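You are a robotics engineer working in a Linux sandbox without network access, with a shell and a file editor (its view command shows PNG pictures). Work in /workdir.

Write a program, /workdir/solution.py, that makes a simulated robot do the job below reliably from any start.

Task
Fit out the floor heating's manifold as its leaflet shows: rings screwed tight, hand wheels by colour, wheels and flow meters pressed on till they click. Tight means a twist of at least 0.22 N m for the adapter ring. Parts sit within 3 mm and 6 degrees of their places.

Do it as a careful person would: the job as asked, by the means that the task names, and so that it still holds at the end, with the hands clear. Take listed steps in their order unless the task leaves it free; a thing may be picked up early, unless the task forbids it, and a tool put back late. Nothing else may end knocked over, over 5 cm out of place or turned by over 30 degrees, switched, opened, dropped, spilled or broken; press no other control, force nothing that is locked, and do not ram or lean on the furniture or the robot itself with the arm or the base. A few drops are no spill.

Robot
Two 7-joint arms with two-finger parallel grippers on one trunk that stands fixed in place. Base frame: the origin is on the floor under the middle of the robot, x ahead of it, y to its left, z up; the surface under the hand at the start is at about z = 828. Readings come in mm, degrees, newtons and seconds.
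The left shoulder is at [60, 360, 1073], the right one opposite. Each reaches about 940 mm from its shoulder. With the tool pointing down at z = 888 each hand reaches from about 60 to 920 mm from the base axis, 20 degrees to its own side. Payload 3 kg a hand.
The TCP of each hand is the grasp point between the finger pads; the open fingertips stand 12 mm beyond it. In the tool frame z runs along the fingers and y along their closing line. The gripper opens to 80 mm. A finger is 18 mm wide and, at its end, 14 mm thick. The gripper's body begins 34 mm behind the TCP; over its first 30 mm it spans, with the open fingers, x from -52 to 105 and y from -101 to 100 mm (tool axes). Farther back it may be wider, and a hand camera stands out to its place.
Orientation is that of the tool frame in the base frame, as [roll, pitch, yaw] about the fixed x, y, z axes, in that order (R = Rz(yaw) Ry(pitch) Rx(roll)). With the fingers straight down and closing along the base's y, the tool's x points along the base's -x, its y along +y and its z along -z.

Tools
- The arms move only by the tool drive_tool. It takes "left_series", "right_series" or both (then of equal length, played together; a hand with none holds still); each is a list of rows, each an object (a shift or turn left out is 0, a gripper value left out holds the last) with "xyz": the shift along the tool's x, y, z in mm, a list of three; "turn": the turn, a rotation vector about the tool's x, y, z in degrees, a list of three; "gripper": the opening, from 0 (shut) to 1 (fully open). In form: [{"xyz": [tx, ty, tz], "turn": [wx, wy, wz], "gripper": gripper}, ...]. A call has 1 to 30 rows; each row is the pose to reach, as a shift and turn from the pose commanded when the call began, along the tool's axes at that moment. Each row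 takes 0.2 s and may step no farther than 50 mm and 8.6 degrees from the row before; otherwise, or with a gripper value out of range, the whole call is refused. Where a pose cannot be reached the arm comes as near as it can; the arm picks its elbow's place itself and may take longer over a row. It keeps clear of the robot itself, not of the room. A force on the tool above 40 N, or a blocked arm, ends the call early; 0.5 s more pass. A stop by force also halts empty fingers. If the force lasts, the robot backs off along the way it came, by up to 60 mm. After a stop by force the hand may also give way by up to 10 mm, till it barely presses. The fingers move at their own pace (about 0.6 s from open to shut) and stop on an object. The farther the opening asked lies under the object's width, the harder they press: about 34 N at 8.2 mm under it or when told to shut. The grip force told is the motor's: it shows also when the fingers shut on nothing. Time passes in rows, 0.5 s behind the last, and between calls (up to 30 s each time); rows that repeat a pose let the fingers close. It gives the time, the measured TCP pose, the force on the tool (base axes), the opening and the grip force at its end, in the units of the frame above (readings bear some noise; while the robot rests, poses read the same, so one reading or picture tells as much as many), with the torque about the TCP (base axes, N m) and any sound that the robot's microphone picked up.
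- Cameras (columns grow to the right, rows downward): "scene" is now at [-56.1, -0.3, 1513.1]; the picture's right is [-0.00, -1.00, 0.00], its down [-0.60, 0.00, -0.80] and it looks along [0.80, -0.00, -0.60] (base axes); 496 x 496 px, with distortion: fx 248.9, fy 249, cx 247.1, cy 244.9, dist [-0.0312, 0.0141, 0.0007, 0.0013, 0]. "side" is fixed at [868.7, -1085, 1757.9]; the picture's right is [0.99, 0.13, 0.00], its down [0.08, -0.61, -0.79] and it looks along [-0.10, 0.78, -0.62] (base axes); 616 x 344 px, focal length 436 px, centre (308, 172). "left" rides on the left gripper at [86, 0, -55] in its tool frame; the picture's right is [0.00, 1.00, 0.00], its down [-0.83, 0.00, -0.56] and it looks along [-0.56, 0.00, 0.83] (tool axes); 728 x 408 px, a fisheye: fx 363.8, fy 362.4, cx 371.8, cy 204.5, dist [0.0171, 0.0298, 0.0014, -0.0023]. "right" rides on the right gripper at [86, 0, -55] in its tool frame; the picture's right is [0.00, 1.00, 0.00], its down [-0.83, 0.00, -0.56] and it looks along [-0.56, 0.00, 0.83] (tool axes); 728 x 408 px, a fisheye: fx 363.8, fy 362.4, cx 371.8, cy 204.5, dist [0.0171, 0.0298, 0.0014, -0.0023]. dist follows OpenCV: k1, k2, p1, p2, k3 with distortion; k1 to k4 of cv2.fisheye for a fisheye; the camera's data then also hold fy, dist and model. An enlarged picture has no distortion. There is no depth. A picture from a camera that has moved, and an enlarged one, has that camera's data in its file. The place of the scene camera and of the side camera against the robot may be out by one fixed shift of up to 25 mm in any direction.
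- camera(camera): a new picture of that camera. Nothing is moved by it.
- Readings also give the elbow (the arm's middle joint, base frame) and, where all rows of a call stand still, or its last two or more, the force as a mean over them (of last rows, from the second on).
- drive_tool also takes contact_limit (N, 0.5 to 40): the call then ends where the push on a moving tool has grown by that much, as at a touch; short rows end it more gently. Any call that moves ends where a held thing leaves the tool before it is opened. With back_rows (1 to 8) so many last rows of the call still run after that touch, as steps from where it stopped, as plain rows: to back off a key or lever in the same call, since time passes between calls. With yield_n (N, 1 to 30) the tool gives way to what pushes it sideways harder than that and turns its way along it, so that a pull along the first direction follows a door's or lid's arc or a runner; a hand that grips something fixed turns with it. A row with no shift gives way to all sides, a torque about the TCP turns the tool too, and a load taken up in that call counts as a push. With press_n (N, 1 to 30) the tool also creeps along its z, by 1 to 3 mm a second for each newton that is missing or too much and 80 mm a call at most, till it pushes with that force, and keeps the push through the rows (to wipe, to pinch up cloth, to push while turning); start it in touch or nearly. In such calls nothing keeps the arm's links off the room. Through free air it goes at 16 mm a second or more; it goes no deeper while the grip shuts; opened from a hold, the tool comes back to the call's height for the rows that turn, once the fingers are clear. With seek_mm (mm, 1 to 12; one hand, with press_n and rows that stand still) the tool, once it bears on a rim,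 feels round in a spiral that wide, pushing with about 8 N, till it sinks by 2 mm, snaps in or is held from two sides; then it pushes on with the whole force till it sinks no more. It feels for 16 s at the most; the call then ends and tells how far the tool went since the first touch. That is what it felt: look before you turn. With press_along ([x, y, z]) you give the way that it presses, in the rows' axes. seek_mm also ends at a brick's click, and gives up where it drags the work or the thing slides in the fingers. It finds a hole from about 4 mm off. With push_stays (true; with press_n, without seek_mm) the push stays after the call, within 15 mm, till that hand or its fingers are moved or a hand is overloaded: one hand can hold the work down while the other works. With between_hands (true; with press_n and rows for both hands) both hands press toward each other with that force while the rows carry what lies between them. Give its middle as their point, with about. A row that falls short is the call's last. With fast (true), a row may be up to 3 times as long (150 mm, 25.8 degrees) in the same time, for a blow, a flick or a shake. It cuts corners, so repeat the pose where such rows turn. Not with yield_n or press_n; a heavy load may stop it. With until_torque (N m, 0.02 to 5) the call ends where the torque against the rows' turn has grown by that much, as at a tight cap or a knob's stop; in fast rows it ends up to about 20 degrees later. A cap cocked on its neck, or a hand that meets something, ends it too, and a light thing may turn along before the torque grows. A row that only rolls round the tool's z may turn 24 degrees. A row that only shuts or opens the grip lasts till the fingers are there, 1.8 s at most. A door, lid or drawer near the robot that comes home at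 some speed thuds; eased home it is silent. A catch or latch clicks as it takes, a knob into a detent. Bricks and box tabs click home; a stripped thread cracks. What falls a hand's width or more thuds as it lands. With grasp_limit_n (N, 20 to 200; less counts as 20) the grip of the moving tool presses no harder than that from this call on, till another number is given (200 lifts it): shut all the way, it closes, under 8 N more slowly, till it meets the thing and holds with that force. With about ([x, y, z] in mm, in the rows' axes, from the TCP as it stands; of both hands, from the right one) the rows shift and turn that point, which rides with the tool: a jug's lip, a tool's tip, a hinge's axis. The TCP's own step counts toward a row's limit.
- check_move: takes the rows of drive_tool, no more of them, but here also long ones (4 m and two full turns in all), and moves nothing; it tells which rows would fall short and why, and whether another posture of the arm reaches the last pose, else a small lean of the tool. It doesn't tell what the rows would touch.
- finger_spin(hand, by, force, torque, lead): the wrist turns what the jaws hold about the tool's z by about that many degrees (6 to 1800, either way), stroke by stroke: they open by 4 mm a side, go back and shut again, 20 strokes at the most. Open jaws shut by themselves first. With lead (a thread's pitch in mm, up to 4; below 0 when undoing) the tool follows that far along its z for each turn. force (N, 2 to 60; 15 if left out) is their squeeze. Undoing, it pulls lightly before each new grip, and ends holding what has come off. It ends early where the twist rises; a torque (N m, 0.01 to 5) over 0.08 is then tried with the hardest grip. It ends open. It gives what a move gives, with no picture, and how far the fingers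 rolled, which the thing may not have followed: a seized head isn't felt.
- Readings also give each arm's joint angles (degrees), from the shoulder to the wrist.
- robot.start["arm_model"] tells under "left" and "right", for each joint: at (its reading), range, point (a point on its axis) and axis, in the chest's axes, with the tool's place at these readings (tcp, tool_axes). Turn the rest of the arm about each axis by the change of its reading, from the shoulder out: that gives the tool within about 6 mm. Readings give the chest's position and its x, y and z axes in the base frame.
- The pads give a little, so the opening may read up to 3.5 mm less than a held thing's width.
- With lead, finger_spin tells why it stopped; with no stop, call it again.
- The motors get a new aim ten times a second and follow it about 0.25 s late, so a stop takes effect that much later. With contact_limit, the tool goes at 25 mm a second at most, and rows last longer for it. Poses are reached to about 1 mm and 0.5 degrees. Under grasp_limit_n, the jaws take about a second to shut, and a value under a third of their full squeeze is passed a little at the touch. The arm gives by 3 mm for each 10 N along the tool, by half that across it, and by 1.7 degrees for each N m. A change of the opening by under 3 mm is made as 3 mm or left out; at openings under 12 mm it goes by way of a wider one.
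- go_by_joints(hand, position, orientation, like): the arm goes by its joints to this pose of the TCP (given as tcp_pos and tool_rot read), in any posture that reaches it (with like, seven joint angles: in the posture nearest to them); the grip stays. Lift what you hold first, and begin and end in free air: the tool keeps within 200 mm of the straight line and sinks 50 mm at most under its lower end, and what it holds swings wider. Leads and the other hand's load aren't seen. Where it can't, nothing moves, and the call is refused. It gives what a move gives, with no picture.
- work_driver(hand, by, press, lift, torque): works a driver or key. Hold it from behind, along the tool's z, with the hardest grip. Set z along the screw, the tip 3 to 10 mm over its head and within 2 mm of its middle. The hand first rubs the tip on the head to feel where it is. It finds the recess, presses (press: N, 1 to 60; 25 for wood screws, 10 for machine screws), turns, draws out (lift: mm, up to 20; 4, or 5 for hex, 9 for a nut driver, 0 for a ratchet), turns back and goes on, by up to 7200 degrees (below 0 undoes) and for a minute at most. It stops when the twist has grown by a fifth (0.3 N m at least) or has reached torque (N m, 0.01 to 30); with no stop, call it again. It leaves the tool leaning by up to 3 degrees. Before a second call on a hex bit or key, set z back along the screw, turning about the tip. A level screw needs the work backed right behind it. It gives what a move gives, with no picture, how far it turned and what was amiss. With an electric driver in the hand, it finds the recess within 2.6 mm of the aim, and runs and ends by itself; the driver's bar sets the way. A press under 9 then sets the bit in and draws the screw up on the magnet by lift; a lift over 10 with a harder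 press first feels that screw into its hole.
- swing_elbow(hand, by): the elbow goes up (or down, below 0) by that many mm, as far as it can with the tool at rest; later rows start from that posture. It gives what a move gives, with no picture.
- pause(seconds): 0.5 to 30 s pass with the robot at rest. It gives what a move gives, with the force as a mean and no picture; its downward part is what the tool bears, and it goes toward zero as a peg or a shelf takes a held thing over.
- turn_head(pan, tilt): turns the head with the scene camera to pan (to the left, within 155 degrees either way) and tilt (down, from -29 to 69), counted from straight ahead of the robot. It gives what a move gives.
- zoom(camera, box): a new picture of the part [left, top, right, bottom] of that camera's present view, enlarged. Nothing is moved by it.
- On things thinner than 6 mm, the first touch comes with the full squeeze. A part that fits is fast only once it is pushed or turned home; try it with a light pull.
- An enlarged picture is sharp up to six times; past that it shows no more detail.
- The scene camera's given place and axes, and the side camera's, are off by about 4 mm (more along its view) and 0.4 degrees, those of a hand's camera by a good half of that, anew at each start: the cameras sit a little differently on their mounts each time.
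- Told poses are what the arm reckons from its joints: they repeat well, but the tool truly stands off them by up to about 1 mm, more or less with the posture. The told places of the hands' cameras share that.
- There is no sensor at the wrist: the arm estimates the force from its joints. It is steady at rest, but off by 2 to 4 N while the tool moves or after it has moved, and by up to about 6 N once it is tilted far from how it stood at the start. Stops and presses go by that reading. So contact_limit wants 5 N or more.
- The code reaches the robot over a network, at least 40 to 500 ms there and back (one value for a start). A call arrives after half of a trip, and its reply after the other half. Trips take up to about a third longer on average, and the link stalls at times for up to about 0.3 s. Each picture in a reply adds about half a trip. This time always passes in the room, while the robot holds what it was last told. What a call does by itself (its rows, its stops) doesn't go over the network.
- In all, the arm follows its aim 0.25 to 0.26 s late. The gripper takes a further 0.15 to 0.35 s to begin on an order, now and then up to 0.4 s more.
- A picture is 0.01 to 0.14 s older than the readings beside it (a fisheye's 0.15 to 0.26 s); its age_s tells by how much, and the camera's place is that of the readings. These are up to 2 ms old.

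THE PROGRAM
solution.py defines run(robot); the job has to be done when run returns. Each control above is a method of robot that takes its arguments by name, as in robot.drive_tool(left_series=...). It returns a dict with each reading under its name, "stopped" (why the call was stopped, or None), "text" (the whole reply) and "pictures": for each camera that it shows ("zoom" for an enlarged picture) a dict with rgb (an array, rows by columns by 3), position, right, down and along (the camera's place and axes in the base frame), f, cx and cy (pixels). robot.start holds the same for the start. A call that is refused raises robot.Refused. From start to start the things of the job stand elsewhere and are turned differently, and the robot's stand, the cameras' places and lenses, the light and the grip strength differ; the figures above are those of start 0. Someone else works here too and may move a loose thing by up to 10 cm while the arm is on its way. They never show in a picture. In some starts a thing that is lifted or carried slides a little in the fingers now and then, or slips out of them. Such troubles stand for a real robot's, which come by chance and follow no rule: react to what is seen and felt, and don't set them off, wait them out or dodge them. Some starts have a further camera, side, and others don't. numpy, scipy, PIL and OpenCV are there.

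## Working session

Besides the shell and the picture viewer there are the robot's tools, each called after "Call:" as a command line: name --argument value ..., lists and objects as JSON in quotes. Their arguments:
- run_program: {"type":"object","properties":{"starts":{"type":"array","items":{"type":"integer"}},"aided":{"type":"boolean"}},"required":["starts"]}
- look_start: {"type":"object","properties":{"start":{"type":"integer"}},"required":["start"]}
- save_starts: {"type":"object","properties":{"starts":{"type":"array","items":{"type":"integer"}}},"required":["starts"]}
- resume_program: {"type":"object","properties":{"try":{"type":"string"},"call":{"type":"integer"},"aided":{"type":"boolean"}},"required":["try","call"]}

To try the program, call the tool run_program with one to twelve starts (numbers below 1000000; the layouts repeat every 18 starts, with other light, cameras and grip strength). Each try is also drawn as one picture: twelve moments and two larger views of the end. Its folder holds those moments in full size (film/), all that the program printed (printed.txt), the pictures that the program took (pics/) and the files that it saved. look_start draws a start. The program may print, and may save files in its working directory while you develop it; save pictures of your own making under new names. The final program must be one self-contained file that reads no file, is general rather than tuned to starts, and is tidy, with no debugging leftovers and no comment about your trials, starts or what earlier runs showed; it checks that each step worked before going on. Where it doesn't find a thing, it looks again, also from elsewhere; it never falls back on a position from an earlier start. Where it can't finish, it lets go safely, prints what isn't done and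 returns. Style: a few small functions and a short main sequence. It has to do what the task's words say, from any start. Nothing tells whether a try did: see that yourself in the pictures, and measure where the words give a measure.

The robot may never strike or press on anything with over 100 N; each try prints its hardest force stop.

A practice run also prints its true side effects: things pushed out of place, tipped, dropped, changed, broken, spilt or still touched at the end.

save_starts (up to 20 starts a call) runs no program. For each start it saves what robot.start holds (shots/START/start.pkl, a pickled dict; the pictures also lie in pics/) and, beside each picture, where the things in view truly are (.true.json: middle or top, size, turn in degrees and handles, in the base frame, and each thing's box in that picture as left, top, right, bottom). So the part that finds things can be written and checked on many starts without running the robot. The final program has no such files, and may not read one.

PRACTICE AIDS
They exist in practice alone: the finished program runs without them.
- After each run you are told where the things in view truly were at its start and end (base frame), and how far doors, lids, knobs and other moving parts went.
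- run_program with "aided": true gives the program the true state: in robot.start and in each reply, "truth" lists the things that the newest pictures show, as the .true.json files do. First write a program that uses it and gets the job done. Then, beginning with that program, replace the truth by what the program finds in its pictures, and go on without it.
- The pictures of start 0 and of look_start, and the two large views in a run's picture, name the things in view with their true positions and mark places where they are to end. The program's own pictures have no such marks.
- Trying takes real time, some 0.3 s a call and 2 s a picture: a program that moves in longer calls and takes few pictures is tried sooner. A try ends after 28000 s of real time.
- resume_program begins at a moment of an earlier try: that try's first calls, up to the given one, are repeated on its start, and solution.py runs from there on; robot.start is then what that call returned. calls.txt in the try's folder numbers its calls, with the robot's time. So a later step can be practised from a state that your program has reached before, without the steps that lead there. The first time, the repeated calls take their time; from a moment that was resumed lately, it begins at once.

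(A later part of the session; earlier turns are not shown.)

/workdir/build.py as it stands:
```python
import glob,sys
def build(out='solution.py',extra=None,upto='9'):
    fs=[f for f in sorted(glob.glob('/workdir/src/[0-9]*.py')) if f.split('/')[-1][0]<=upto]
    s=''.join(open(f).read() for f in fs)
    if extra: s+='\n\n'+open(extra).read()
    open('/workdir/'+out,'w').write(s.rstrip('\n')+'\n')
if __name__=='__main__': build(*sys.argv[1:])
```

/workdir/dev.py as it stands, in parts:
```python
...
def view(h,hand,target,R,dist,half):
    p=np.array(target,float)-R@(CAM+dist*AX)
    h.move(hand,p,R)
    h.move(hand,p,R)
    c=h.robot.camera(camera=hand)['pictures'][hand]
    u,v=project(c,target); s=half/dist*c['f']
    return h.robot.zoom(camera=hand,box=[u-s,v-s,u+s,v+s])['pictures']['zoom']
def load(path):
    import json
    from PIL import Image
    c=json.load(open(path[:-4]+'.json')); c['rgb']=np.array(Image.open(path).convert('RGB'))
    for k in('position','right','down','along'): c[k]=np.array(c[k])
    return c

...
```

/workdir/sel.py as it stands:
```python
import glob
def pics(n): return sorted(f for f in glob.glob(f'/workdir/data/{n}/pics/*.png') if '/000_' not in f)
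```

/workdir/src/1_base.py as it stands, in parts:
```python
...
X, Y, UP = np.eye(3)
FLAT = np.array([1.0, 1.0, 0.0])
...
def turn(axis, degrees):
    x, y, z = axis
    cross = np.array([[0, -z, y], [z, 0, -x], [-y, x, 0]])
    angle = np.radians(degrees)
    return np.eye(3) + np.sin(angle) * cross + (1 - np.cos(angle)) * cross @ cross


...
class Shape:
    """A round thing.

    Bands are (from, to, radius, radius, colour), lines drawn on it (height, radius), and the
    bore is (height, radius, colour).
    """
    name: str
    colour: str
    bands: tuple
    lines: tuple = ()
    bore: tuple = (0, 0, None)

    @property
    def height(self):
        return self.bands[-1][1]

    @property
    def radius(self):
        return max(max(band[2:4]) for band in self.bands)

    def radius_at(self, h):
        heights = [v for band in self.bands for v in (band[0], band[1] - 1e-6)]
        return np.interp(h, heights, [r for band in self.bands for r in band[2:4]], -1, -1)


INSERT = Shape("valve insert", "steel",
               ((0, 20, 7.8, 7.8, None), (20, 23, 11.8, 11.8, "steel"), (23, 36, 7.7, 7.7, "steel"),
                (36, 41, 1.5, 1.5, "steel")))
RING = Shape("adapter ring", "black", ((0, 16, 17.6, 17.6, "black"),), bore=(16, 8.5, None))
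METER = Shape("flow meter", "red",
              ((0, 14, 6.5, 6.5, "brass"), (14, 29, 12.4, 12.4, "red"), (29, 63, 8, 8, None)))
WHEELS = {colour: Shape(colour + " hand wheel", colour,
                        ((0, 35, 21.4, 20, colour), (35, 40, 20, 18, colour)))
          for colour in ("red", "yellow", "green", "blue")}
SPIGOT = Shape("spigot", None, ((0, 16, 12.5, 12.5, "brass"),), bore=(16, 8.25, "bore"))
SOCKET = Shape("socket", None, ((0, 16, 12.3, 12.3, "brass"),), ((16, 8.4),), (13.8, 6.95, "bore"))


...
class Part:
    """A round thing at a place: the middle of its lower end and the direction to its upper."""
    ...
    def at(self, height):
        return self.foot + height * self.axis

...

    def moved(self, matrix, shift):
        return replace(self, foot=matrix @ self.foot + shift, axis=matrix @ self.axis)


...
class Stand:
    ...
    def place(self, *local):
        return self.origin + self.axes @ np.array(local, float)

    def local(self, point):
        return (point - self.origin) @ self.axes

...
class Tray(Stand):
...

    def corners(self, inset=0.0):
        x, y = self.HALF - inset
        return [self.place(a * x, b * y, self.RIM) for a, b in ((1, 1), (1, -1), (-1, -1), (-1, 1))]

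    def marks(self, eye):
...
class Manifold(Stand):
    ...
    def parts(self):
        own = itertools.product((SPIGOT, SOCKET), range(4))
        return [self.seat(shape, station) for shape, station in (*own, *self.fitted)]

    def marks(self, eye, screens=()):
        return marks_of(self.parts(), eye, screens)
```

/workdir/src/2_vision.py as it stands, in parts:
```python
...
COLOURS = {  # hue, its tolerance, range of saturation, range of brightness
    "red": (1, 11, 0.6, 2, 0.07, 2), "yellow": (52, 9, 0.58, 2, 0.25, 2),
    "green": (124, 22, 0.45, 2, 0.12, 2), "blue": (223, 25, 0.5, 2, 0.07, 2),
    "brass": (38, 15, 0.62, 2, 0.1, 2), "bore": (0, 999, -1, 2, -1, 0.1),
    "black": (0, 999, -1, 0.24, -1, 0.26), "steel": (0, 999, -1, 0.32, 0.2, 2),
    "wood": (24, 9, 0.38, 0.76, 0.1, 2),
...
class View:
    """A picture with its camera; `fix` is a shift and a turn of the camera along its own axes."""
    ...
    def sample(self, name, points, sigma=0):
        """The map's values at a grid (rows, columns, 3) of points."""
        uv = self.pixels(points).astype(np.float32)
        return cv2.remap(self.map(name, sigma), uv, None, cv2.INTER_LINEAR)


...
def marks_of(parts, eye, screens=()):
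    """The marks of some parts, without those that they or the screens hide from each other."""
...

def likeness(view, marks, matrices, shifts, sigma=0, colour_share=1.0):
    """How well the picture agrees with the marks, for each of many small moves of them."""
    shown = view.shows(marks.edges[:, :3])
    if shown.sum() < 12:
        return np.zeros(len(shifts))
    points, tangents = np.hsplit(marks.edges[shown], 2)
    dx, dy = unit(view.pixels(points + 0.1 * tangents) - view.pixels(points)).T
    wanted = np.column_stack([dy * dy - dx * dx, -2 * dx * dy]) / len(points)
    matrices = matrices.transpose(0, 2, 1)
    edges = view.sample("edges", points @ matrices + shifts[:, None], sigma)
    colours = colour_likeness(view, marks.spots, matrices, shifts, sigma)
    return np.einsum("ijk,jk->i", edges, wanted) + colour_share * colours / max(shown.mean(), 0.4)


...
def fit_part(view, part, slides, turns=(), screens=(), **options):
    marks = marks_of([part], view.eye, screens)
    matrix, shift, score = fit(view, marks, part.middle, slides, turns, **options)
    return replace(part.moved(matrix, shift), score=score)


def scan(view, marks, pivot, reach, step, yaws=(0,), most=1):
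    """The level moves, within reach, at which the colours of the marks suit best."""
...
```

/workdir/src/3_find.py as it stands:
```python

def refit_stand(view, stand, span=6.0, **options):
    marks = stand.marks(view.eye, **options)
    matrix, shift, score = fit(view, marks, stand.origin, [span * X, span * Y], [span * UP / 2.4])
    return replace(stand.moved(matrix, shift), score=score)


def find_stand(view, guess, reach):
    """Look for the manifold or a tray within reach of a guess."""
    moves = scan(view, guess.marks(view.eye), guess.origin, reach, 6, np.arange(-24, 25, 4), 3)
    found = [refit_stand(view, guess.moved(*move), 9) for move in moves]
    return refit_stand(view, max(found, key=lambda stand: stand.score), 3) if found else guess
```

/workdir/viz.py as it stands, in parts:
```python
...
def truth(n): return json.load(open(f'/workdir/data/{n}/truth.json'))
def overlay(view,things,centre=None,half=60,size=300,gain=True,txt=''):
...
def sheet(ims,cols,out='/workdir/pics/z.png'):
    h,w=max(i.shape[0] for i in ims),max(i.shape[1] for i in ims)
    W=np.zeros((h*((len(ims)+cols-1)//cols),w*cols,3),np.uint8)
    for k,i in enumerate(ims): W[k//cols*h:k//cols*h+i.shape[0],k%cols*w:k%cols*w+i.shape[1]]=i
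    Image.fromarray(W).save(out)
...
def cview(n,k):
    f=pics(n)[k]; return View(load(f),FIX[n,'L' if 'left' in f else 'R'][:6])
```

```bash
cd /workdir && python3 - <<'E'
s=open('src/1_base.py').read()
s=s.replace('''    bore is (height, radius, colour).
''','''    bore is (height, radius, colour). Tilts are those at which it can rest.
''').replace('''    bore: tuple = (0, 0, None)
''','''    bore: tuple = (0, 0, None)
    tilts: tuple = (0,)
''')
s=s.replace('''    def radius_at(self, h):''','''    @property
    def heart(self):
        """The height of the middle of its main colour."""
        return np.mean([band[:2] for band in self.bands if band[4] == self.colour])

    def sag(self, tilt):
        """How far it reaches below its foot at a tilt."""
        sine, cosine = np.sin(np.radians(tilt)), np.cos(np.radians(tilt))
        return max(b[2 + end] * sine - b[end] * cosine for b in self.bands for end in (0, 1))

    def radius_at(self, h):''')
a=s.index('INSERT = Shape'); b=s.index('SPIGOT = ')
s=s[:a]+'''INSERT = Shape("valve insert", "steel",
               ((0, 20, 7.8, 7.8, None), (20, 23, 11.8, 11.8, "steel"), (23, 36, 7.7, 7.7, "steel"),
                (36, 41, 1.5, 1.5, "steel")), tilts=(0, 78.7, 107.5))
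RING = Shape("adapter ring", "black", ((0, 16, 17.6, 17.6, "black"),), bore=(16, 8.5, None),
             tilts=(0, 90))
METER = Shape("flow meter", "red",
              ((0, 14, 6.5, 6.5, "brass"), (14, 29, 12.4, 12.4, "red"), (29, 63, 8, 8, None)),
              tilts=(0, 97.4))
WHEELS = {colour: Shape(colour + " hand wheel", colour,
                        ((0, 35, 21.4, 20, colour), (35, 40, 20, 18, colour)), tilts=(0, 92.3))
          for colour in ("red", "yellow", "green", "blue")}
'''+s[b:]
s=s.replace('''    def moved(self, matrix, shift):
        return replace(self, foot=''','''    @property
    def tilt(self):
        return np.degrees(np.arccos(np.clip(self.axis[2], -1, 1)))

    def moved(self, matrix, shift):
        return replace(self, foot=''')
s=s.replace('''    def corners(self, inset=0.0):''','''    def cups(self):
        return [Part(Shape("cup", None, ((0, top, r, r, None),)), self.place(x, y, 0), UP)
                for x, y, r, top in self.CUPS[self.colour]]

    def corners(self, inset=0.0):''')
s=s.replace('''        return marks_of(self.parts(), eye, screens)
''','''        marks = marks_of(self.parts(), eye, screens)
        bars = np.array([[*self.place(x, sign * y, z), weight / 20]
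                         for x, z in ((self.FRONT, 46), (self.BACK, 59)) for sign in (-1, 1)
                         for y, weight in ((62, 0.5), (114, 1), (142, -1), (165, -1))])
        marks.spots["brass"] = np.vstack([marks.spots.get("brass", bars[:0]), bars])
        return marks
''')
open('src/1_base.py','w').write(s)
s=open('src/2_vision.py').read()
s=s.replace("def likeness(view, marks, matrices, shifts, sigma=0, colour_share=1.0):","def likeness(view, marks, matrices, shifts, sigma=0, colour_share=1.0):")
s=s.replace("wanted = np.column_stack([dy * dy - dx * dx, -2 * dx * dy]) / len(points)","wanted = np.column_stack([dy * dy - dx * dx, -2 * dx * dy]) / len(shown)")
s=s.replace("colour_share * colours / max(shown.mean(), 0.4)","colour_share * colours")
open('src/2_vision.py','w').write(s)
E
cat >> src/3_find.py <<'E'

def resting(shape, view, point, tilt, heading, floor_at):
    """The part at rest whose heart is seen where the point is."""
    axis = turn(UP, heading) @ turn(Y, tilt) @ UP
    heart = point
    for _ in range(2):
        z = floor_at(heart) + shape.sag(tilt) + shape.heart * axis[2]
        heart = view.eye + (point - view.eye) * (z - view.eye[2]) / (point - view.eye)[2]
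    return Part(shape, heart - shape.heart * axis, axis)


def refit_part(view, part, span=4.0, screens=(), finest=0.15):
    turns = [] if abs(part.axis[2]) > 0.9 else [2.5 * span * UP]
    return fit_part(view, part, [span * X, span * Y], turns, screens, finest=finest)


def recognise(view, shape, point, floor_at, screens):
    """The way of resting in which a part at this point of the picture suits it best."""
    best = None
    for tilt in shape.tilts:
        guesses = [resting(shape, view, point, tilt, heading, floor_at)
                   for heading in (range(0, 360, 24) if tilt % 180 else (0,))]
        rough = [fit_part(view, guess, [6 * X, 6 * Y], screens=screens, finest=3)
                 for guess in guesses]
        for guess in sorted(rough, key=lambda part: -part.score)[:2]:
            part = refit_part(view, refit_part(view, guess, 6, screens, 1), 2, screens)
            if best is None or part.score > best.score:
                best = part
        if best.score > SURE[shape.colour]:
            break
    return best


def find_parts(view, shape, centre, reach, floor_at, screens=(), most=6):
    """Parts of a shape within reach of a centre, the likeliest first."""
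    guess = Part(shape, centre * FLAT + floor_at(centre) * UP, UP)
    found = []
    for _, shift in scan(view, marks_of([guess], view.eye), guess.foot, reach, 4, most=most):
        found.append(recognise(view, shape, guess.at(shape.heart) + shift, floor_at, screens))
    return sorted(found, key=lambda part: -part.score)


SURE = {c: 9 for c in COLOURS}
E
cat > t11.py <<'E'
from viz import *
import sys
TR=pickle.load(open('trays.pkl','rb')); ims=[]; RES={}
names=sys.argv[1:]
for n in range(18):
  for sh in (INSERT,RING,METER,*WHEELS.values()):
    if not any(k in sh.name for k in names): continue
    c,k=('green tray',2) if sh in(INSERT,RING) else ('white tray',3)
    v=cview(n,k); T=Tray(*TR[n,c],colour=c); t=time.time()
    F=find_parts(v,sh,T.origin,(112,140),lambda p:832.,T.cups(),most=6 if 'wheel' not in sh.name else 3)
    tr=[x for x in truth(n) if x['name']==sh.name]; line=''
    for p in F:
        e=min((p.middle-x['centre'] for x in tr),key=np.linalg.norm)
        line+=f" | {p.score:.2f} t{p.tilt:.0f} "+(f"{e[0]:.1f},{e[1]:.1f}" if np.linalg.norm(e)<10 else '-')
    print(n,sh.name[:6],line,f'({time.time()-t:.1f}s)'); RES[n,sh.name]=[(p.foot,p.axis,p.score) for p in F]
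pickle.dump(RES,open(f'res_{names[0]}.pkl','wb'))
E
python3 t11.py meter & python3 t11.py insert > /tmp/o1; wait; cat /tmp/o1
```

```text
0 flow m  | 1.70 t0 0.3,0.2 | 1.35 t97 -0.3,1.4 | 1.34 t97 - | 1.30 t97 -0.1,0.8 | 0.77 t0 - (0.8s)
1 flow m  | 1.61 t0 0.2,0.3 | 1.38 t97 - | 1.37 t97 1.4,0.8 | 1.24 t97 0.4,-0.4 | 0.74 t0 - | 0.73 t0 - (0.9s)
2 flow m  | 1.55 t0 -0.6,-0.5 | 1.52 t0 -1.8,-1.1 | 1.50 t0 - | 1.26 t97 -1.0,-0.9 | 0.76 t0 - (0.7s)
3 flow m  | 1.57 t0 - | 1.44 t0 0.1,-0.3 | 1.21 t97 0.1,-0.1 | 1.14 t97 -0.5,0.8 | 0.80 t0 - | 0.80 t0 - (0.9s)
4 flow m  | 1.28 t97 -0.4,-0.1 | 1.22 t97 - | 1.22 t97 0.3,1.5 | 1.10 t97 -0.4,2.1 | 0.80 t0 - | 0.80 t0 - (0.9s)
5 flow m  | 1.58 t0 0.1,-0.2 | 1.55 t0 0.6,-1.2 | 1.35 t97 - | 1.18 t97 0.2,-0.3 | 0.81 t0 - | 0.81 t0 - (0.9s)
6 flow m  | 1.60 t0 - | 1.56 t0 0.4,0.2 | 1.42 t97 -0.5,0.4 | 1.20 t97 -0.3,1.1 | 0.70 t0 - | 0.69 t0 - (0.8s)
7 flow m  | 1.49 t0 -1.4,-1.4 | 1.46 t0 -1.1,-1.9 | 1.32 t97 - | 1.31 t0 -0.8,-0.8 | 0.77 t0 - | 0.77 t0 - (0.8s)
8 flow m  | 1.46 t0 1.0,0.5 | 1.22 t97 - | 1.21 t97 0.7,1.1 | 1.19 t97 0.5,1.7 | 0.81 t0 - (0.7s)
9 flow m  | 1.52 t0 - | 1.40 t97 -0.6,-0.3 | 1.32 t97 -0.3,-0.6 | 1.28 t97 -1.0,-0.1 | 0.79 t0 - | 0.71 t0 - (0.9s)
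10 flow m  | 1.63 t0 0.3,-0.8 | 1.52 t0 - | 1.47 t0 0.0,-0.8 | 1.18 t97 1.1,-1.1 | 0.83 t0 - | 0.83 t0 - (0.9s)
11 flow m  | 1.61 t0 - | 1.53 t0 1.5,-1.0 | 1.20 t0 1.7,-1.3 | 1.04 t97 0.1,-1.5 | 0.79 t0 - | 0.79 t0 - (0.9s)
12 flow m  | 1.58 t0 0.6,-0.6 | 1.54 t0 - | 1.46 t97 0.7,0.4 | 1.33 t0 -0.0,-0.4 | 0.79 t0 - | 0.78 t0 - (0.9s)
13 flow m  | 1.51 t0 -0.2,0.0 | 1.43 t0 0.6,0.5 | 1.41 t0 - | 1.02 t97 0.2,0.8 | 0.75 t0 - | 0.73 t0 - (0.9s)
14 flow m  | 1.47 t0 - | 1.45 t97 -2.5,-0.9 | 1.42 t97 -1.5,-0.1 | 1.32 t97 -1.4,0.0 | 0.80 t0 - | 0.76 t0 - (0.9s)
15 flow m  | 1.53 t0 -1.5,0.9 | 1.47 t97 -1.6,1.7 | 1.25 t97 - | 1.23 t97 -1.1,0.0 | 0.77 t0 - | 0.77 t0 - (0.9s)
16 flow m  | 1.59 t0 -1.0,0.1 | 1.55 t0 - | 1.48 t0 -1.2,0.1 | 1.21 t97 -0.9,-1.1 | 0.79 t0 - | 0.75 t0 - (0.9s)
17 flow m  | 1.67 t0 -0.5,-0.9 | 1.57 t0 -0.2,0.1 | 1.47 t97 - | 1.38 t97 -0.1,-0.2 | 0.81 t0 - (0.8s)
0 valve   | 1.70 t0 0.7,-0.6 | 1.69 t0 -0.4,-0.3 | 1.51 t0 -0.2,-0.7 | 1.41 t0 -0.1,0.3 | 0.76 t108 - | 0.69 t108 - (1.2s)
1 valve   | 1.68 t0 -0.4,-0.3 | 1.60 t0 0.4,-0.5 | 1.48 t0 0.8,0.6 | 1.40 t0 -0.5,0.3 (0.9s)
2 valve   | 1.55 t0 -0.3,-0.8 | 1.52 t0 -0.8,-0.5 | 1.48 t0 -0.2,-0.1 | 1.07 t0 -0.7,0.1 | 0.84 t108 - | 0.51 t108 - (1.2s)
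3 valve   | 1.64 t0 -0.3,-0.5 | 1.63 t0 0.3,-0.4 | 1.63 t0 -0.3,-0.2 | 1.32 t0 0.1,-0.6 (0.8s)
4 valve   | 1.64 t0 0.6,0.0 | 1.60 t0 0.7,-0.3 | 1.42 t0 -0.2,0.5 | 1.39 t0 0.5,0.3 | 0.87 t108 - (1.0s)
5 valve   | 1.77 t0 -0.0,0.8 | 1.75 t0 0.4,0.2 | 1.36 t0 -0.3,1.4 | 1.25 t0 -0.5,1.1 | 0.67 t108 - | 0.66 t108 - (1.3s)
6 valve   | 1.59 t0 0.1,-0.5 | 1.50 t0 -0.6,0.5 | 1.47 t0 -0.6,-0.1 | 1.35 t0 -0.9,-0.0 (0.8s)
7 valve   | 1.69 t0 -0.7,-1.2 | 1.67 t0 -1.2,-0.9 | 1.55 t0 -1.5,-0.3 | 1.50 t0 -0.7,-0.5 (0.8s)
8 valve   | 1.62 t0 -1.4,-0.2 | 1.62 t0 -1.0,-0.3 | 1.47 t0 -0.7,-0.9 | 1.36 t0 -0.5,-0.3 (0.8s)
9 valve   | 1.71 t0 0.1,-0.2 | 1.68 t0 0.5,-0.3 | 1.66 t0 0.3,0.1 | 1.45 t0 0.8,0.4 (0.8s)
10 valve   | 1.73 t0 -0.3,-0.6 | 1.61 t0 -0.3,-1.4 | 1.41 t0 -0.3,-0.6 | 1.26 t0 -0.1,-0.7 (0.8s)
11 valve   | 1.68 t0 0.0,-0.4 | 1.58 t0 0.1,-0.4 | 1.47 t0 -0.0,-0.3 | 1.30 t0 -1.0,-0.4 (0.8s)
12 valve   | 1.66 t0 -1.0,0.0 | 1.62 t0 -0.6,1.0 | 1.58 t0 -1.3,-0.3 | 1.38 t0 -1.6,0.4 (0.8s)
13 valve   | 1.77 t0 -0.0,-0.2 | 1.69 t0 -0.5,-0.0 | 1.61 t0 0.1,0.1 | 1.54 t0 -0.7,0.4 | 0.84 t108 - (1.0s)
14 valve   | 1.86 t0 0.1,-1.8 | 1.74 t0 0.1,-1.0 | 1.42 t0 -2.6,0.8 | 1.29 t0 0.5,0.4 (0.8s)
15 valve   | 1.74 t0 -0.8,1.6 | 1.71 t0 -0.2,2.0 | 1.64 t0 -0.2,1.5 | 1.47 t0 -1.5,1.4 (0.8s)
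16 valve   | 1.47 t0 0.1,-0.2 | 1.45 t0 -0.7,-0.5 | 1.44 t0 1.4,-0.1 | 1.20 t0 -1.3,-0.5 (0.8s)
17 valve   | 1.82 t0 -0.3,0.4 | 1.57 t0 0.7,0.1 | 1.20 t0 0.5,0.9 | 1.12 t0 -0.5,0.9 (0.8s)
```

```bash
cd /workdir && (python3 t11.py ring > /tmp/o1 & python3 t11.py wheel > /tmp/o2; wait); cat /tmp/o1; python3 - <<'E'
import re
L=open('/tmp/o2').read().strip().split('\n')
for c in ('red','yellow','green','blue'):
    print(c,' '.join(l.split('|')[1].strip().split(' (')[0].replace(' t0','')+('/'+l.split('|')[2].split()[0] if l.count('|')>1 else '')+';' for l in L if c in l))
E
cat > t12.py <<'E'
from viz import *
R=pickle.load(open('res_meter.pkl','rb')); ims=[]
for n in range(18):
    v=cview(n,3)
    for f,a,s in R[n,METER.name][:4]:
        p=Part(METER,f,a)
        if p.tilt>10: ims.append(overlay(v,[p],p.middle,40,220,gain=False,txt=f'{n} {s:.2f}'))
sheet(ims,8)
E
python3 t12.py
```

```text
0 adapte  | 2.06 t0 -0.3,-0.1 | 1.99 t0 0.2,-0.6 | 1.98 t0 -0.2,-0.1 | 1.95 t0 0.2,-0.2 | 0.69 t90 - | 0.49 t90 - (0.6s)
1 adapte  | 2.02 t0 -0.0,-0.1 | 2.02 t0 0.2,-0.6 | 1.99 t0 -0.3,0.6 | 1.94 t0 0.1,-0.4 (0.4s)
2 adapte  | 2.09 t0 0.3,0.0 | 2.03 t0 -0.7,-0.8 | 1.98 t0 0.0,-0.5 | 1.98 t0 -0.2,0.1 | 0.75 t90 - | 0.60 t90 - (0.5s)
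3 adapte  | 2.10 t0 -0.7,0.3 | 2.09 t0 -0.6,0.3 | 2.06 t0 0.2,-0.1 | 1.99 t0 -0.1,-0.4 | 0.81 t90 - | 0.67 t90 - (0.5s)
4 adapte  | 2.03 t0 0.0,-0.1 | 2.02 t0 0.6,0.8 | 1.97 t0 0.1,0.2 | 1.72 t0 0.6,1.2 | 0.68 t90 - | 0.52 t90 - (0.5s)
5 adapte  | 2.14 t0 -0.0,0.0 | 2.10 t0 0.2,0.7 | 2.08 t0 0.2,0.7 | 2.04 t0 0.2,0.6 (0.4s)
6 adapte  | 2.09 t0 -0.9,0.1 | 2.02 t0 -0.3,-0.4 | 1.98 t0 0.1,0.3 | 1.83 t0 0.6,0.0 | 0.61 t90 - (0.4s)
7 adapte  | 2.05 t0 -1.1,-0.3 | 2.03 t0 -0.9,-0.5 | 2.02 t0 -1.1,-0.6 | 1.92 t0 -0.7,-0.6 | 0.85 t90 - | 0.77 t0 - (0.6s)
8 adapte  | 1.90 t0 -0.8,-0.9 | 1.82 t0 0.1,-0.9 | 1.80 t0 0.5,-0.8 | 1.76 t0 -0.2,-1.2 | 0.50 t90 - | 0.45 t0 - (0.5s)
9 adapte  | 2.07 t0 -0.0,0.4 | 2.06 t0 -0.1,-0.1 | 2.04 t0 1.0,0.5 | 1.87 t0 0.5,0.1 (0.4s)
10 adapte  | 2.07 t0 0.3,-0.1 | 2.05 t0 -0.6,-1.0 | 2.01 t0 -0.1,-0.5 | 1.92 t0 -0.4,-1.1 (0.4s)
11 adapte  | 2.12 t0 -0.1,-0.0 | 2.07 t0 -0.1,-0.2 | 2.05 t0 0.2,-0.3 | 2.01 t0 0.1,-0.3 | 0.65 t90 - | 0.60 t90 - (0.6s)
12 adapte  | 2.01 t0 -1.2,-0.0 | 2.01 t0 -0.6,-0.0 | 1.94 t0 -0.0,0.4 | 1.89 t0 0.1,-0.0 | 0.75 t90 - | 0.73 t90 - (0.6s)
13 adapte  | 1.99 t0 0.8,-0.1 | 1.95 t0 0.5,-0.1 | 1.92 t0 0.2,0.8 | 1.84 t0 0.4,-0.3 | 0.74 t0 - | 0.66 t90 - (0.5s)
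14 adapte  | 2.08 t0 -1.2,-1.1 | 2.04 t0 -0.4,-0.6 | 2.01 t0 0.1,-1.2 | 1.98 t0 -2.6,-1.2 (0.4s)
15 adapte  | 2.07 t0 -0.2,1.1 | 2.04 t0 -0.9,1.9 | 2.01 t0 -0.3,1.0 | 1.92 t0 -0.6,0.9 (0.4s)
16 adapte  | 2.14 t0 0.3,0.3 | 2.10 t0 -0.0,0.1 | 2.09 t0 -0.1,0.2 | 2.05 t0 0.8,0.5 | 0.64 t90 - (0.5s)
17 adapte  | 2.07 t0 -0.4,0.3 | 2.00 t0 -0.3,0.6 | 1.98 t0 -0.2,1.0 | 1.82 t0 -0.2,0.3 (0.4s)
red 1.95 -0.2,0.4/0.42; 1.87 -0.1,0.6/0.62; 1.94 -0.1,-0.7/0.46; 1.93 0.5,0.4/0.45; 1.91 -0.8,1.1/0.71; 1.87 0.8,0.6/0.59; 1.81 0.2,-0.1/0.44; 1.89 -0.3,-1.0/0.52; 1.86 0.6,1.1/0.58; 1.91 -0.0,0.4/0.46; 1.88 1.1,-0.2/0.54; 1.94 0.3,-0.8/0.51; 1.97 -1.0,0.6/0.48; 1.86 -0.2,0.8/0.62; 1.88 -0.5,-0.9/0.46; 1.89 -0.4,0.6/0.63; 1.90 0.4,0.3/0.47; 1.91 -0.6,0.3/0.54;
yellow 1.81 0.2,0.7; 1.82 0.5,0.2; 1.86 -0.3,-1.3; 1.70 -0.2,-0.1; 1.84 -0.3,0.7; 1.82 0.3,-0.4; 1.78 0.2,0.2; 1.81 -0.9,-2.2; 1.86 0.3,0.2; 1.82 0.0,-0.3; 1.81 0.8,-1.0; 1.88 1.0,-1.2; 1.75 -0.0,-0.3; 1.74 0.1,0.2; 1.80 -0.2,-1.1; 1.85 -1.2,0.1; 1.82 -0.6,0.1; 1.79 0.2,0.0;
green 1.98 0.1,0.7; 1.99 0.9,0.7; 1.97 -0.2,-0.8; 1.95 0.5,0.3; 2.00 -0.2,0.8; 1.97 0.5,0.7; 1.94 -0.3,0.5; 1.98 -0.7,-1.1; 1.90 0.4,0.6; 1.97 -0.6,-0.6; 1.83 0.7,-0.4; 1.85 -0.2,-0.6; 1.98 0.1,0.6; 1.94 0.3,-0.1; 1.97 0.1,-0.5; 1.99 -1.1,0.8; 2.00 0.4,0.2; 1.95 -0.0,-0.1;
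blue 1.84 -0.5,0.4; 1.97 0.4,1.2; 1.93 0.4,-1.3; 1.99 -0.1,-0.0; 1.84 -0.8,0.9; 1.89 0.9,0.2; 1.94 0.1,0.2; 1.93 -0.7,-1.7; 1.92 0.8,0.4; 1.88 -0.5,-0.0; 1.88 0.7,-1.0; 1.84 0.3,-0.4; 1.93 -0.5,-0.0; 1.89 -0.3,0.4; 1.98 -1.0,-0.5; 1.95 -0.5,0.9; 1.89 0.4,-0.4; 1.97 -0.1,0.1;
```

View /workdir/pics/z.png

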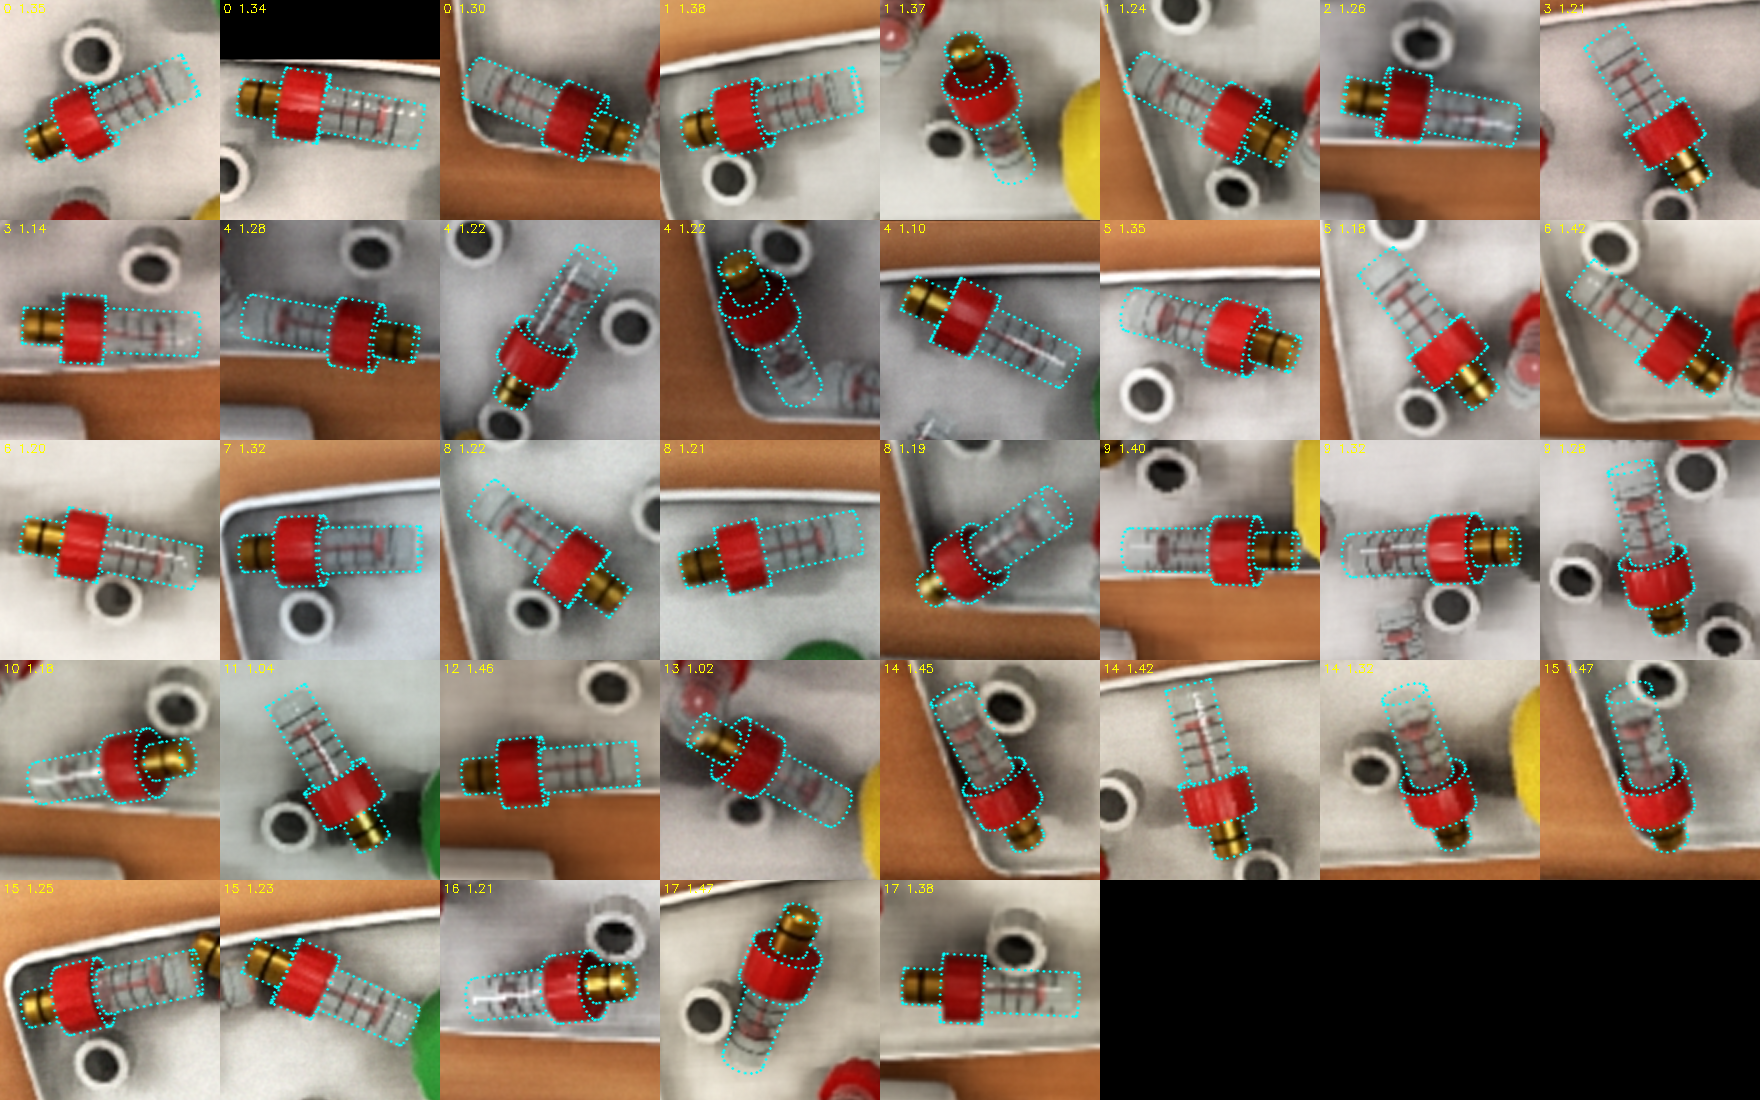

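```bash
cd /workdir
cat > t13.py <<'E'
from viz import *
TR=pickle.load(open('trays.pkl','rb')); ims=[]
for n,k,c,loc in ((9,1,'white tray',(150,-120,20)),(9,3,'white tray',(150,-120,20)),(9,8,'white tray',(150,-120,20)),(3,0,'green tray',(200,0,40)),(3,6,'green tray',(200,0,40)),(3,0,'green tray',(0,200,120))):
    v=cview(n,k); T=Tray(*TR[n,c],colour=c)
    ims.append(overlay(v,[],T.place(*loc),170,480,gain=False))
for n in (9,4):
    v=View(load(f'data/{n}/pics/000_scene.png')); T=Tray(*TR[n,'white tray'],colour=c); ims.append(overlay(v,[],T.place(150,-60,20),260,480,gain=False))
v=View(load('data/0/pics/000_side.png')); T=Tray(*TR[0,'white tray'],colour=c); ims.append(overlay(v,[],T.place(150,0,20),260,480,gain=False))
sheet(ims,3)
E
python3 t13.py
```

```text
(no output)
```

View /workdir/pics/z.png

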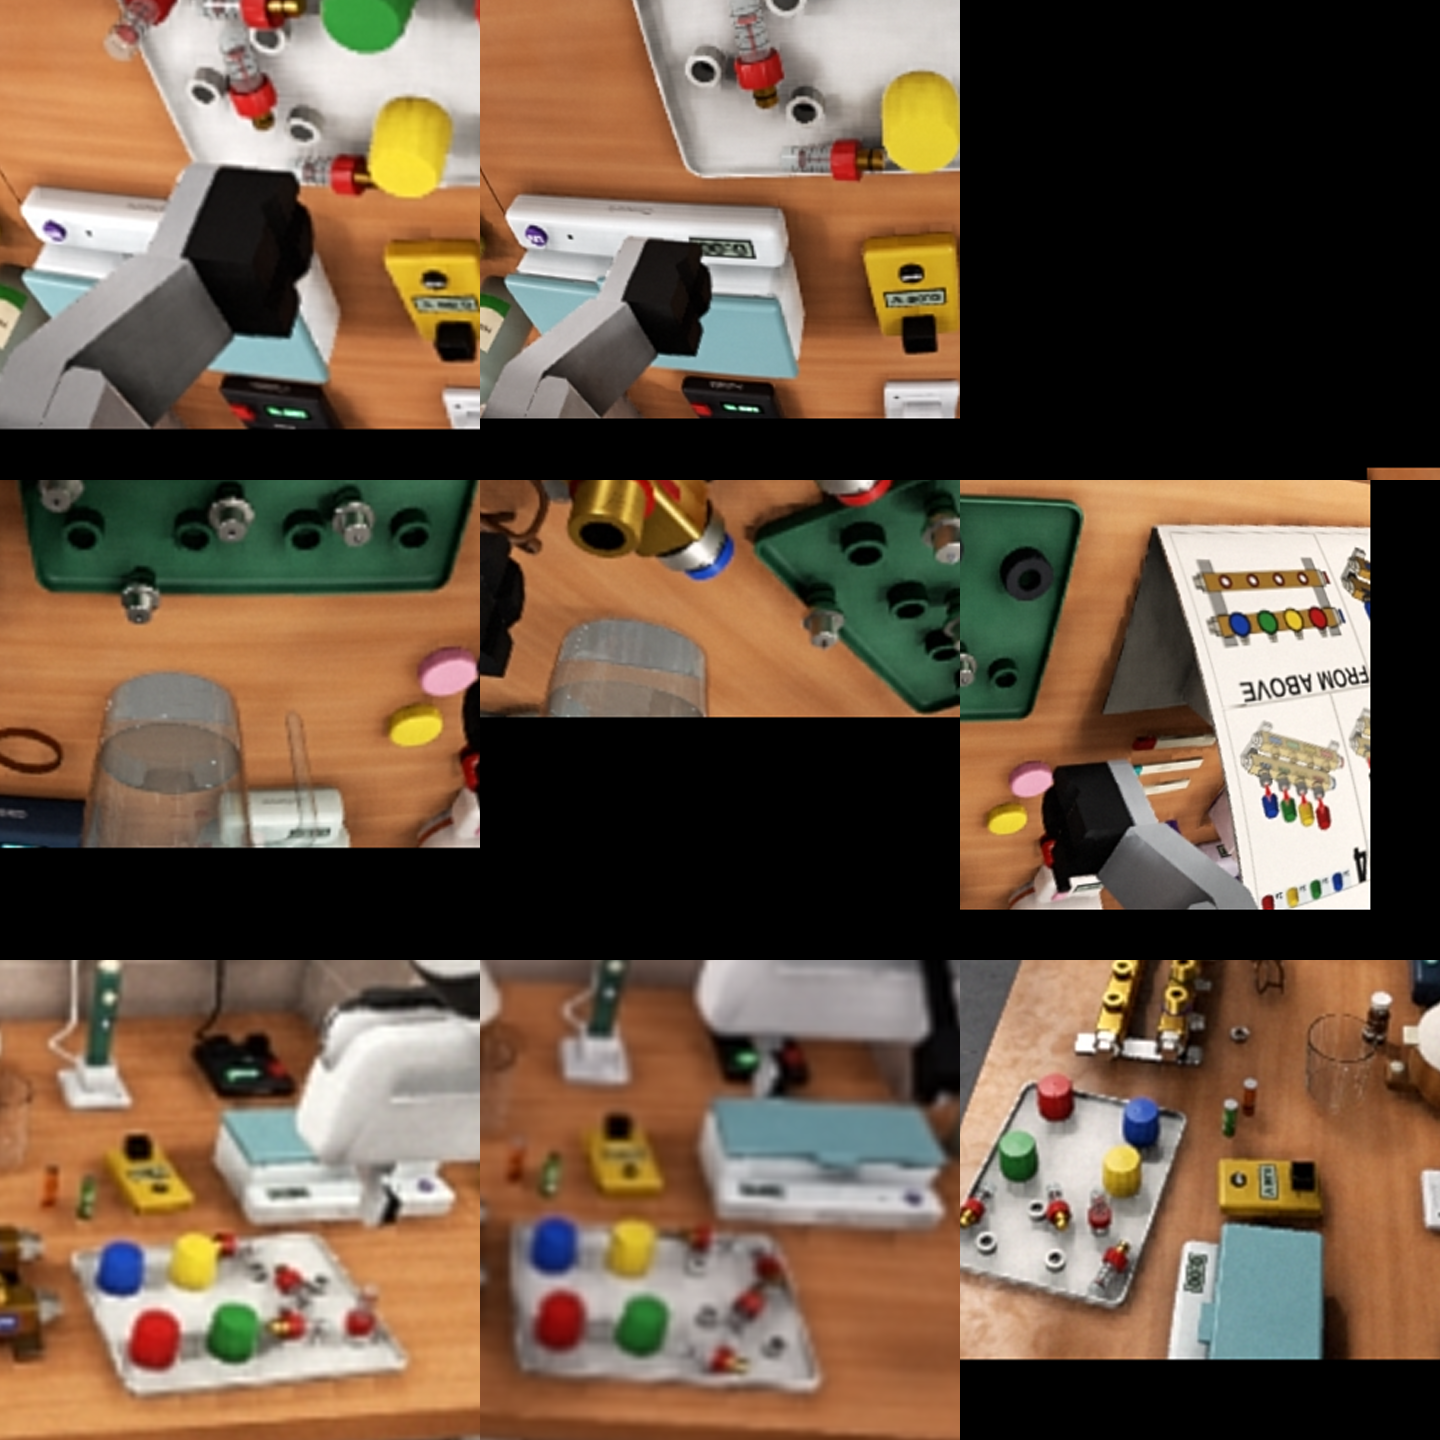

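```bash
cd /workdir && cat > t14.py <<'E'
from viz import *
TR=pickle.load(open('trays.pkl','rb'))
COLOURS['teal']=(190,25,.12,.6,.3,2)
for n in range(18):
    T=Tray(*TR[n,'white tray'],colour='white tray'); xs=np.arange(100,300,1.); line=f'{n:2d} '
    def first(v,name,z,y,T,sign=1):
        m=v.sample(name,np.array([[T.place(x,y,z) for x in xs]]))[0]; m=(m>.5) if sign>0 else (m<.3)
        k=np.convolve(m,np.ones(6),'valid')>=6; k[:6]=0; return xs[k.argmax()]-99 if k.any() else 999
    V=[cview(n,1),cview(n,3),View(load(f'data/{n}/pics/000_scene.png'))]
    y=T.local(np.array([0,0,0]))[1]*0-105
    line+=f"scale gap {first(V[1],'wood',0,y,T,-1):.0f} teal@z "+' '.join(f"{z}:{first(V[0],'teal',z,y,T):.0f}/{first(V[1],'teal',z,y,T):.0f}" for z in (40,55,70))
    G=Tray(*TR[n,'green tray'],colour='green tray'); v=cview(n,2)
    line+=f"  jug gap {min(first(v,'wood',0,y,G,-1) for y in range(-60,61,10)):.0f}"
    ys=np.arange(134,260.); g=[]
    for x in range(-140,121,20):
        m=v.sample('wood',np.array([[G.place(x,y,0) for y in ys]]))[0]<.4; k=np.convolve(m,np.ones(10),'valid')>=10; g.append(int(ys[k.argmax()]-130) if k.any() else 99)
    print(line,' leaflet',g)
E
python3 t14.py
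```

```text
 0 scale gap 55 teal@z 40:999/133 55:193/127 70:999/134  jug gap 7  leaflet [4, 4, 24, 47, 43, 40, 37, 34, 31, 27, 25, 22, 72, 99]
 1 scale gap 7 teal@z 40:97/95 55:71/73 70:46/50  jug gap 7  leaflet [4, 99, 82, 80, 77, 75, 73, 71, 69, 67, 64, 81, 99, 99]
 2 scale gap 39 teal@z 40:93/89 55:82/69 70:68/47  jug gap 83  leaflet [99, 40, 38, 35, 33, 31, 28, 25, 22, 20, 4, 4, 99, 99]
 3 scale gap 7 teal@z 40:85/85 55:63/62 70:42/40  jug gap 7  leaflet [4, 99, 99, 69, 69, 69, 71, 72, 73, 75, 76, 78, 79, 99]
 4 scale gap 38 teal@z 40:90/89 55:68/69 70:46/48  jug gap 7  leaflet [4, 99, 34, 32, 30, 28, 27, 25, 23, 21, 17, 53, 99, 99]
 5 scale gap 38 teal@z 40:90/90 55:68/69 70:46/50  jug gap 7  leaflet [4, 99, 99, 99, 81, 71, 72, 71, 71, 71, 71, 72, 72, 73]
 6 scale gap 22 teal@z 40:76/74 55:52/54 70:28/34  jug gap 7  leaflet [4, 99, 99, 99, 50, 39, 39, 38, 39, 39, 39, 38, 38, 99]
 7 scale gap 50 teal@z 40:66/65 55:102/46 70:111/26  jug gap 7  leaflet [4, 99, 99, 86, 84, 82, 80, 78, 76, 73, 72, 69, 67, 99]
 8 scale gap 7 teal@z 40:97/92 55:69/71 70:41/51  jug gap 7  leaflet [4, 99, 60, 59, 59, 59, 60, 59, 60, 59, 60, 60, 99, 99]
 9 scale gap 37 teal@z 40:135/89 55:117/68 70:92/47  jug gap 7  leaflet [4, 49, 99, 109, 94, 91, 89, 86, 83, 79, 75, 72, 73, 99]
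10 scale gap 39 teal@z 40:165/91 55:138/71 70:109/52  jug gap 7  leaflet [4, 74, 99, 99, 99, 61, 53, 52, 50, 49, 48, 47, 45, 44]
11 scale gap 7 teal@z 40:999/85 55:999/64 70:999/48  jug gap 7  leaflet [99, 99, 81, 81, 80, 80, 80, 79, 78, 78, 78, 99, 99, 99]
12 scale gap 45 teal@z 40:104/98 55:77/77 70:50/55  jug gap 7  leaflet [4, 99, 99, 99, 94, 85, 85, 85, 85, 85, 86, 86, 86, 88]
13 scale gap 7 teal@z 40:83/82 55:61/61 70:39/39  jug gap 7  leaflet [4, 99, 39, 36, 34, 32, 30, 28, 26, 23, 22, 27, 99, 99]
14 scale gap 25 teal@z 40:999/79 55:59/58 70:26/36  jug gap 7  leaflet [99, 99, 83, 82, 81, 79, 78, 77, 76, 76, 75, 75, 99, 99]
15 scale gap 35 teal@z 40:116/88 55:109/66 70:94/43  jug gap 7  leaflet [4, 4, 97, 99, 99, 89, 84, 82, 82, 80, 79, 77, 76, 75]
16 scale gap 63 teal@z 40:118/114 55:91/93 70:63/71  jug gap 7  leaflet [4, 99, 99, 63, 61, 60, 61, 61, 62, 62, 63, 64, 65, 99]
17 scale gap 24 teal@z 40:82/80 55:59/59 70:36/38  jug gap 7  leaflet [4, 99, 99, 99, 33, 32, 33, 33, 34, 35, 36, 36, 37, 39]
```

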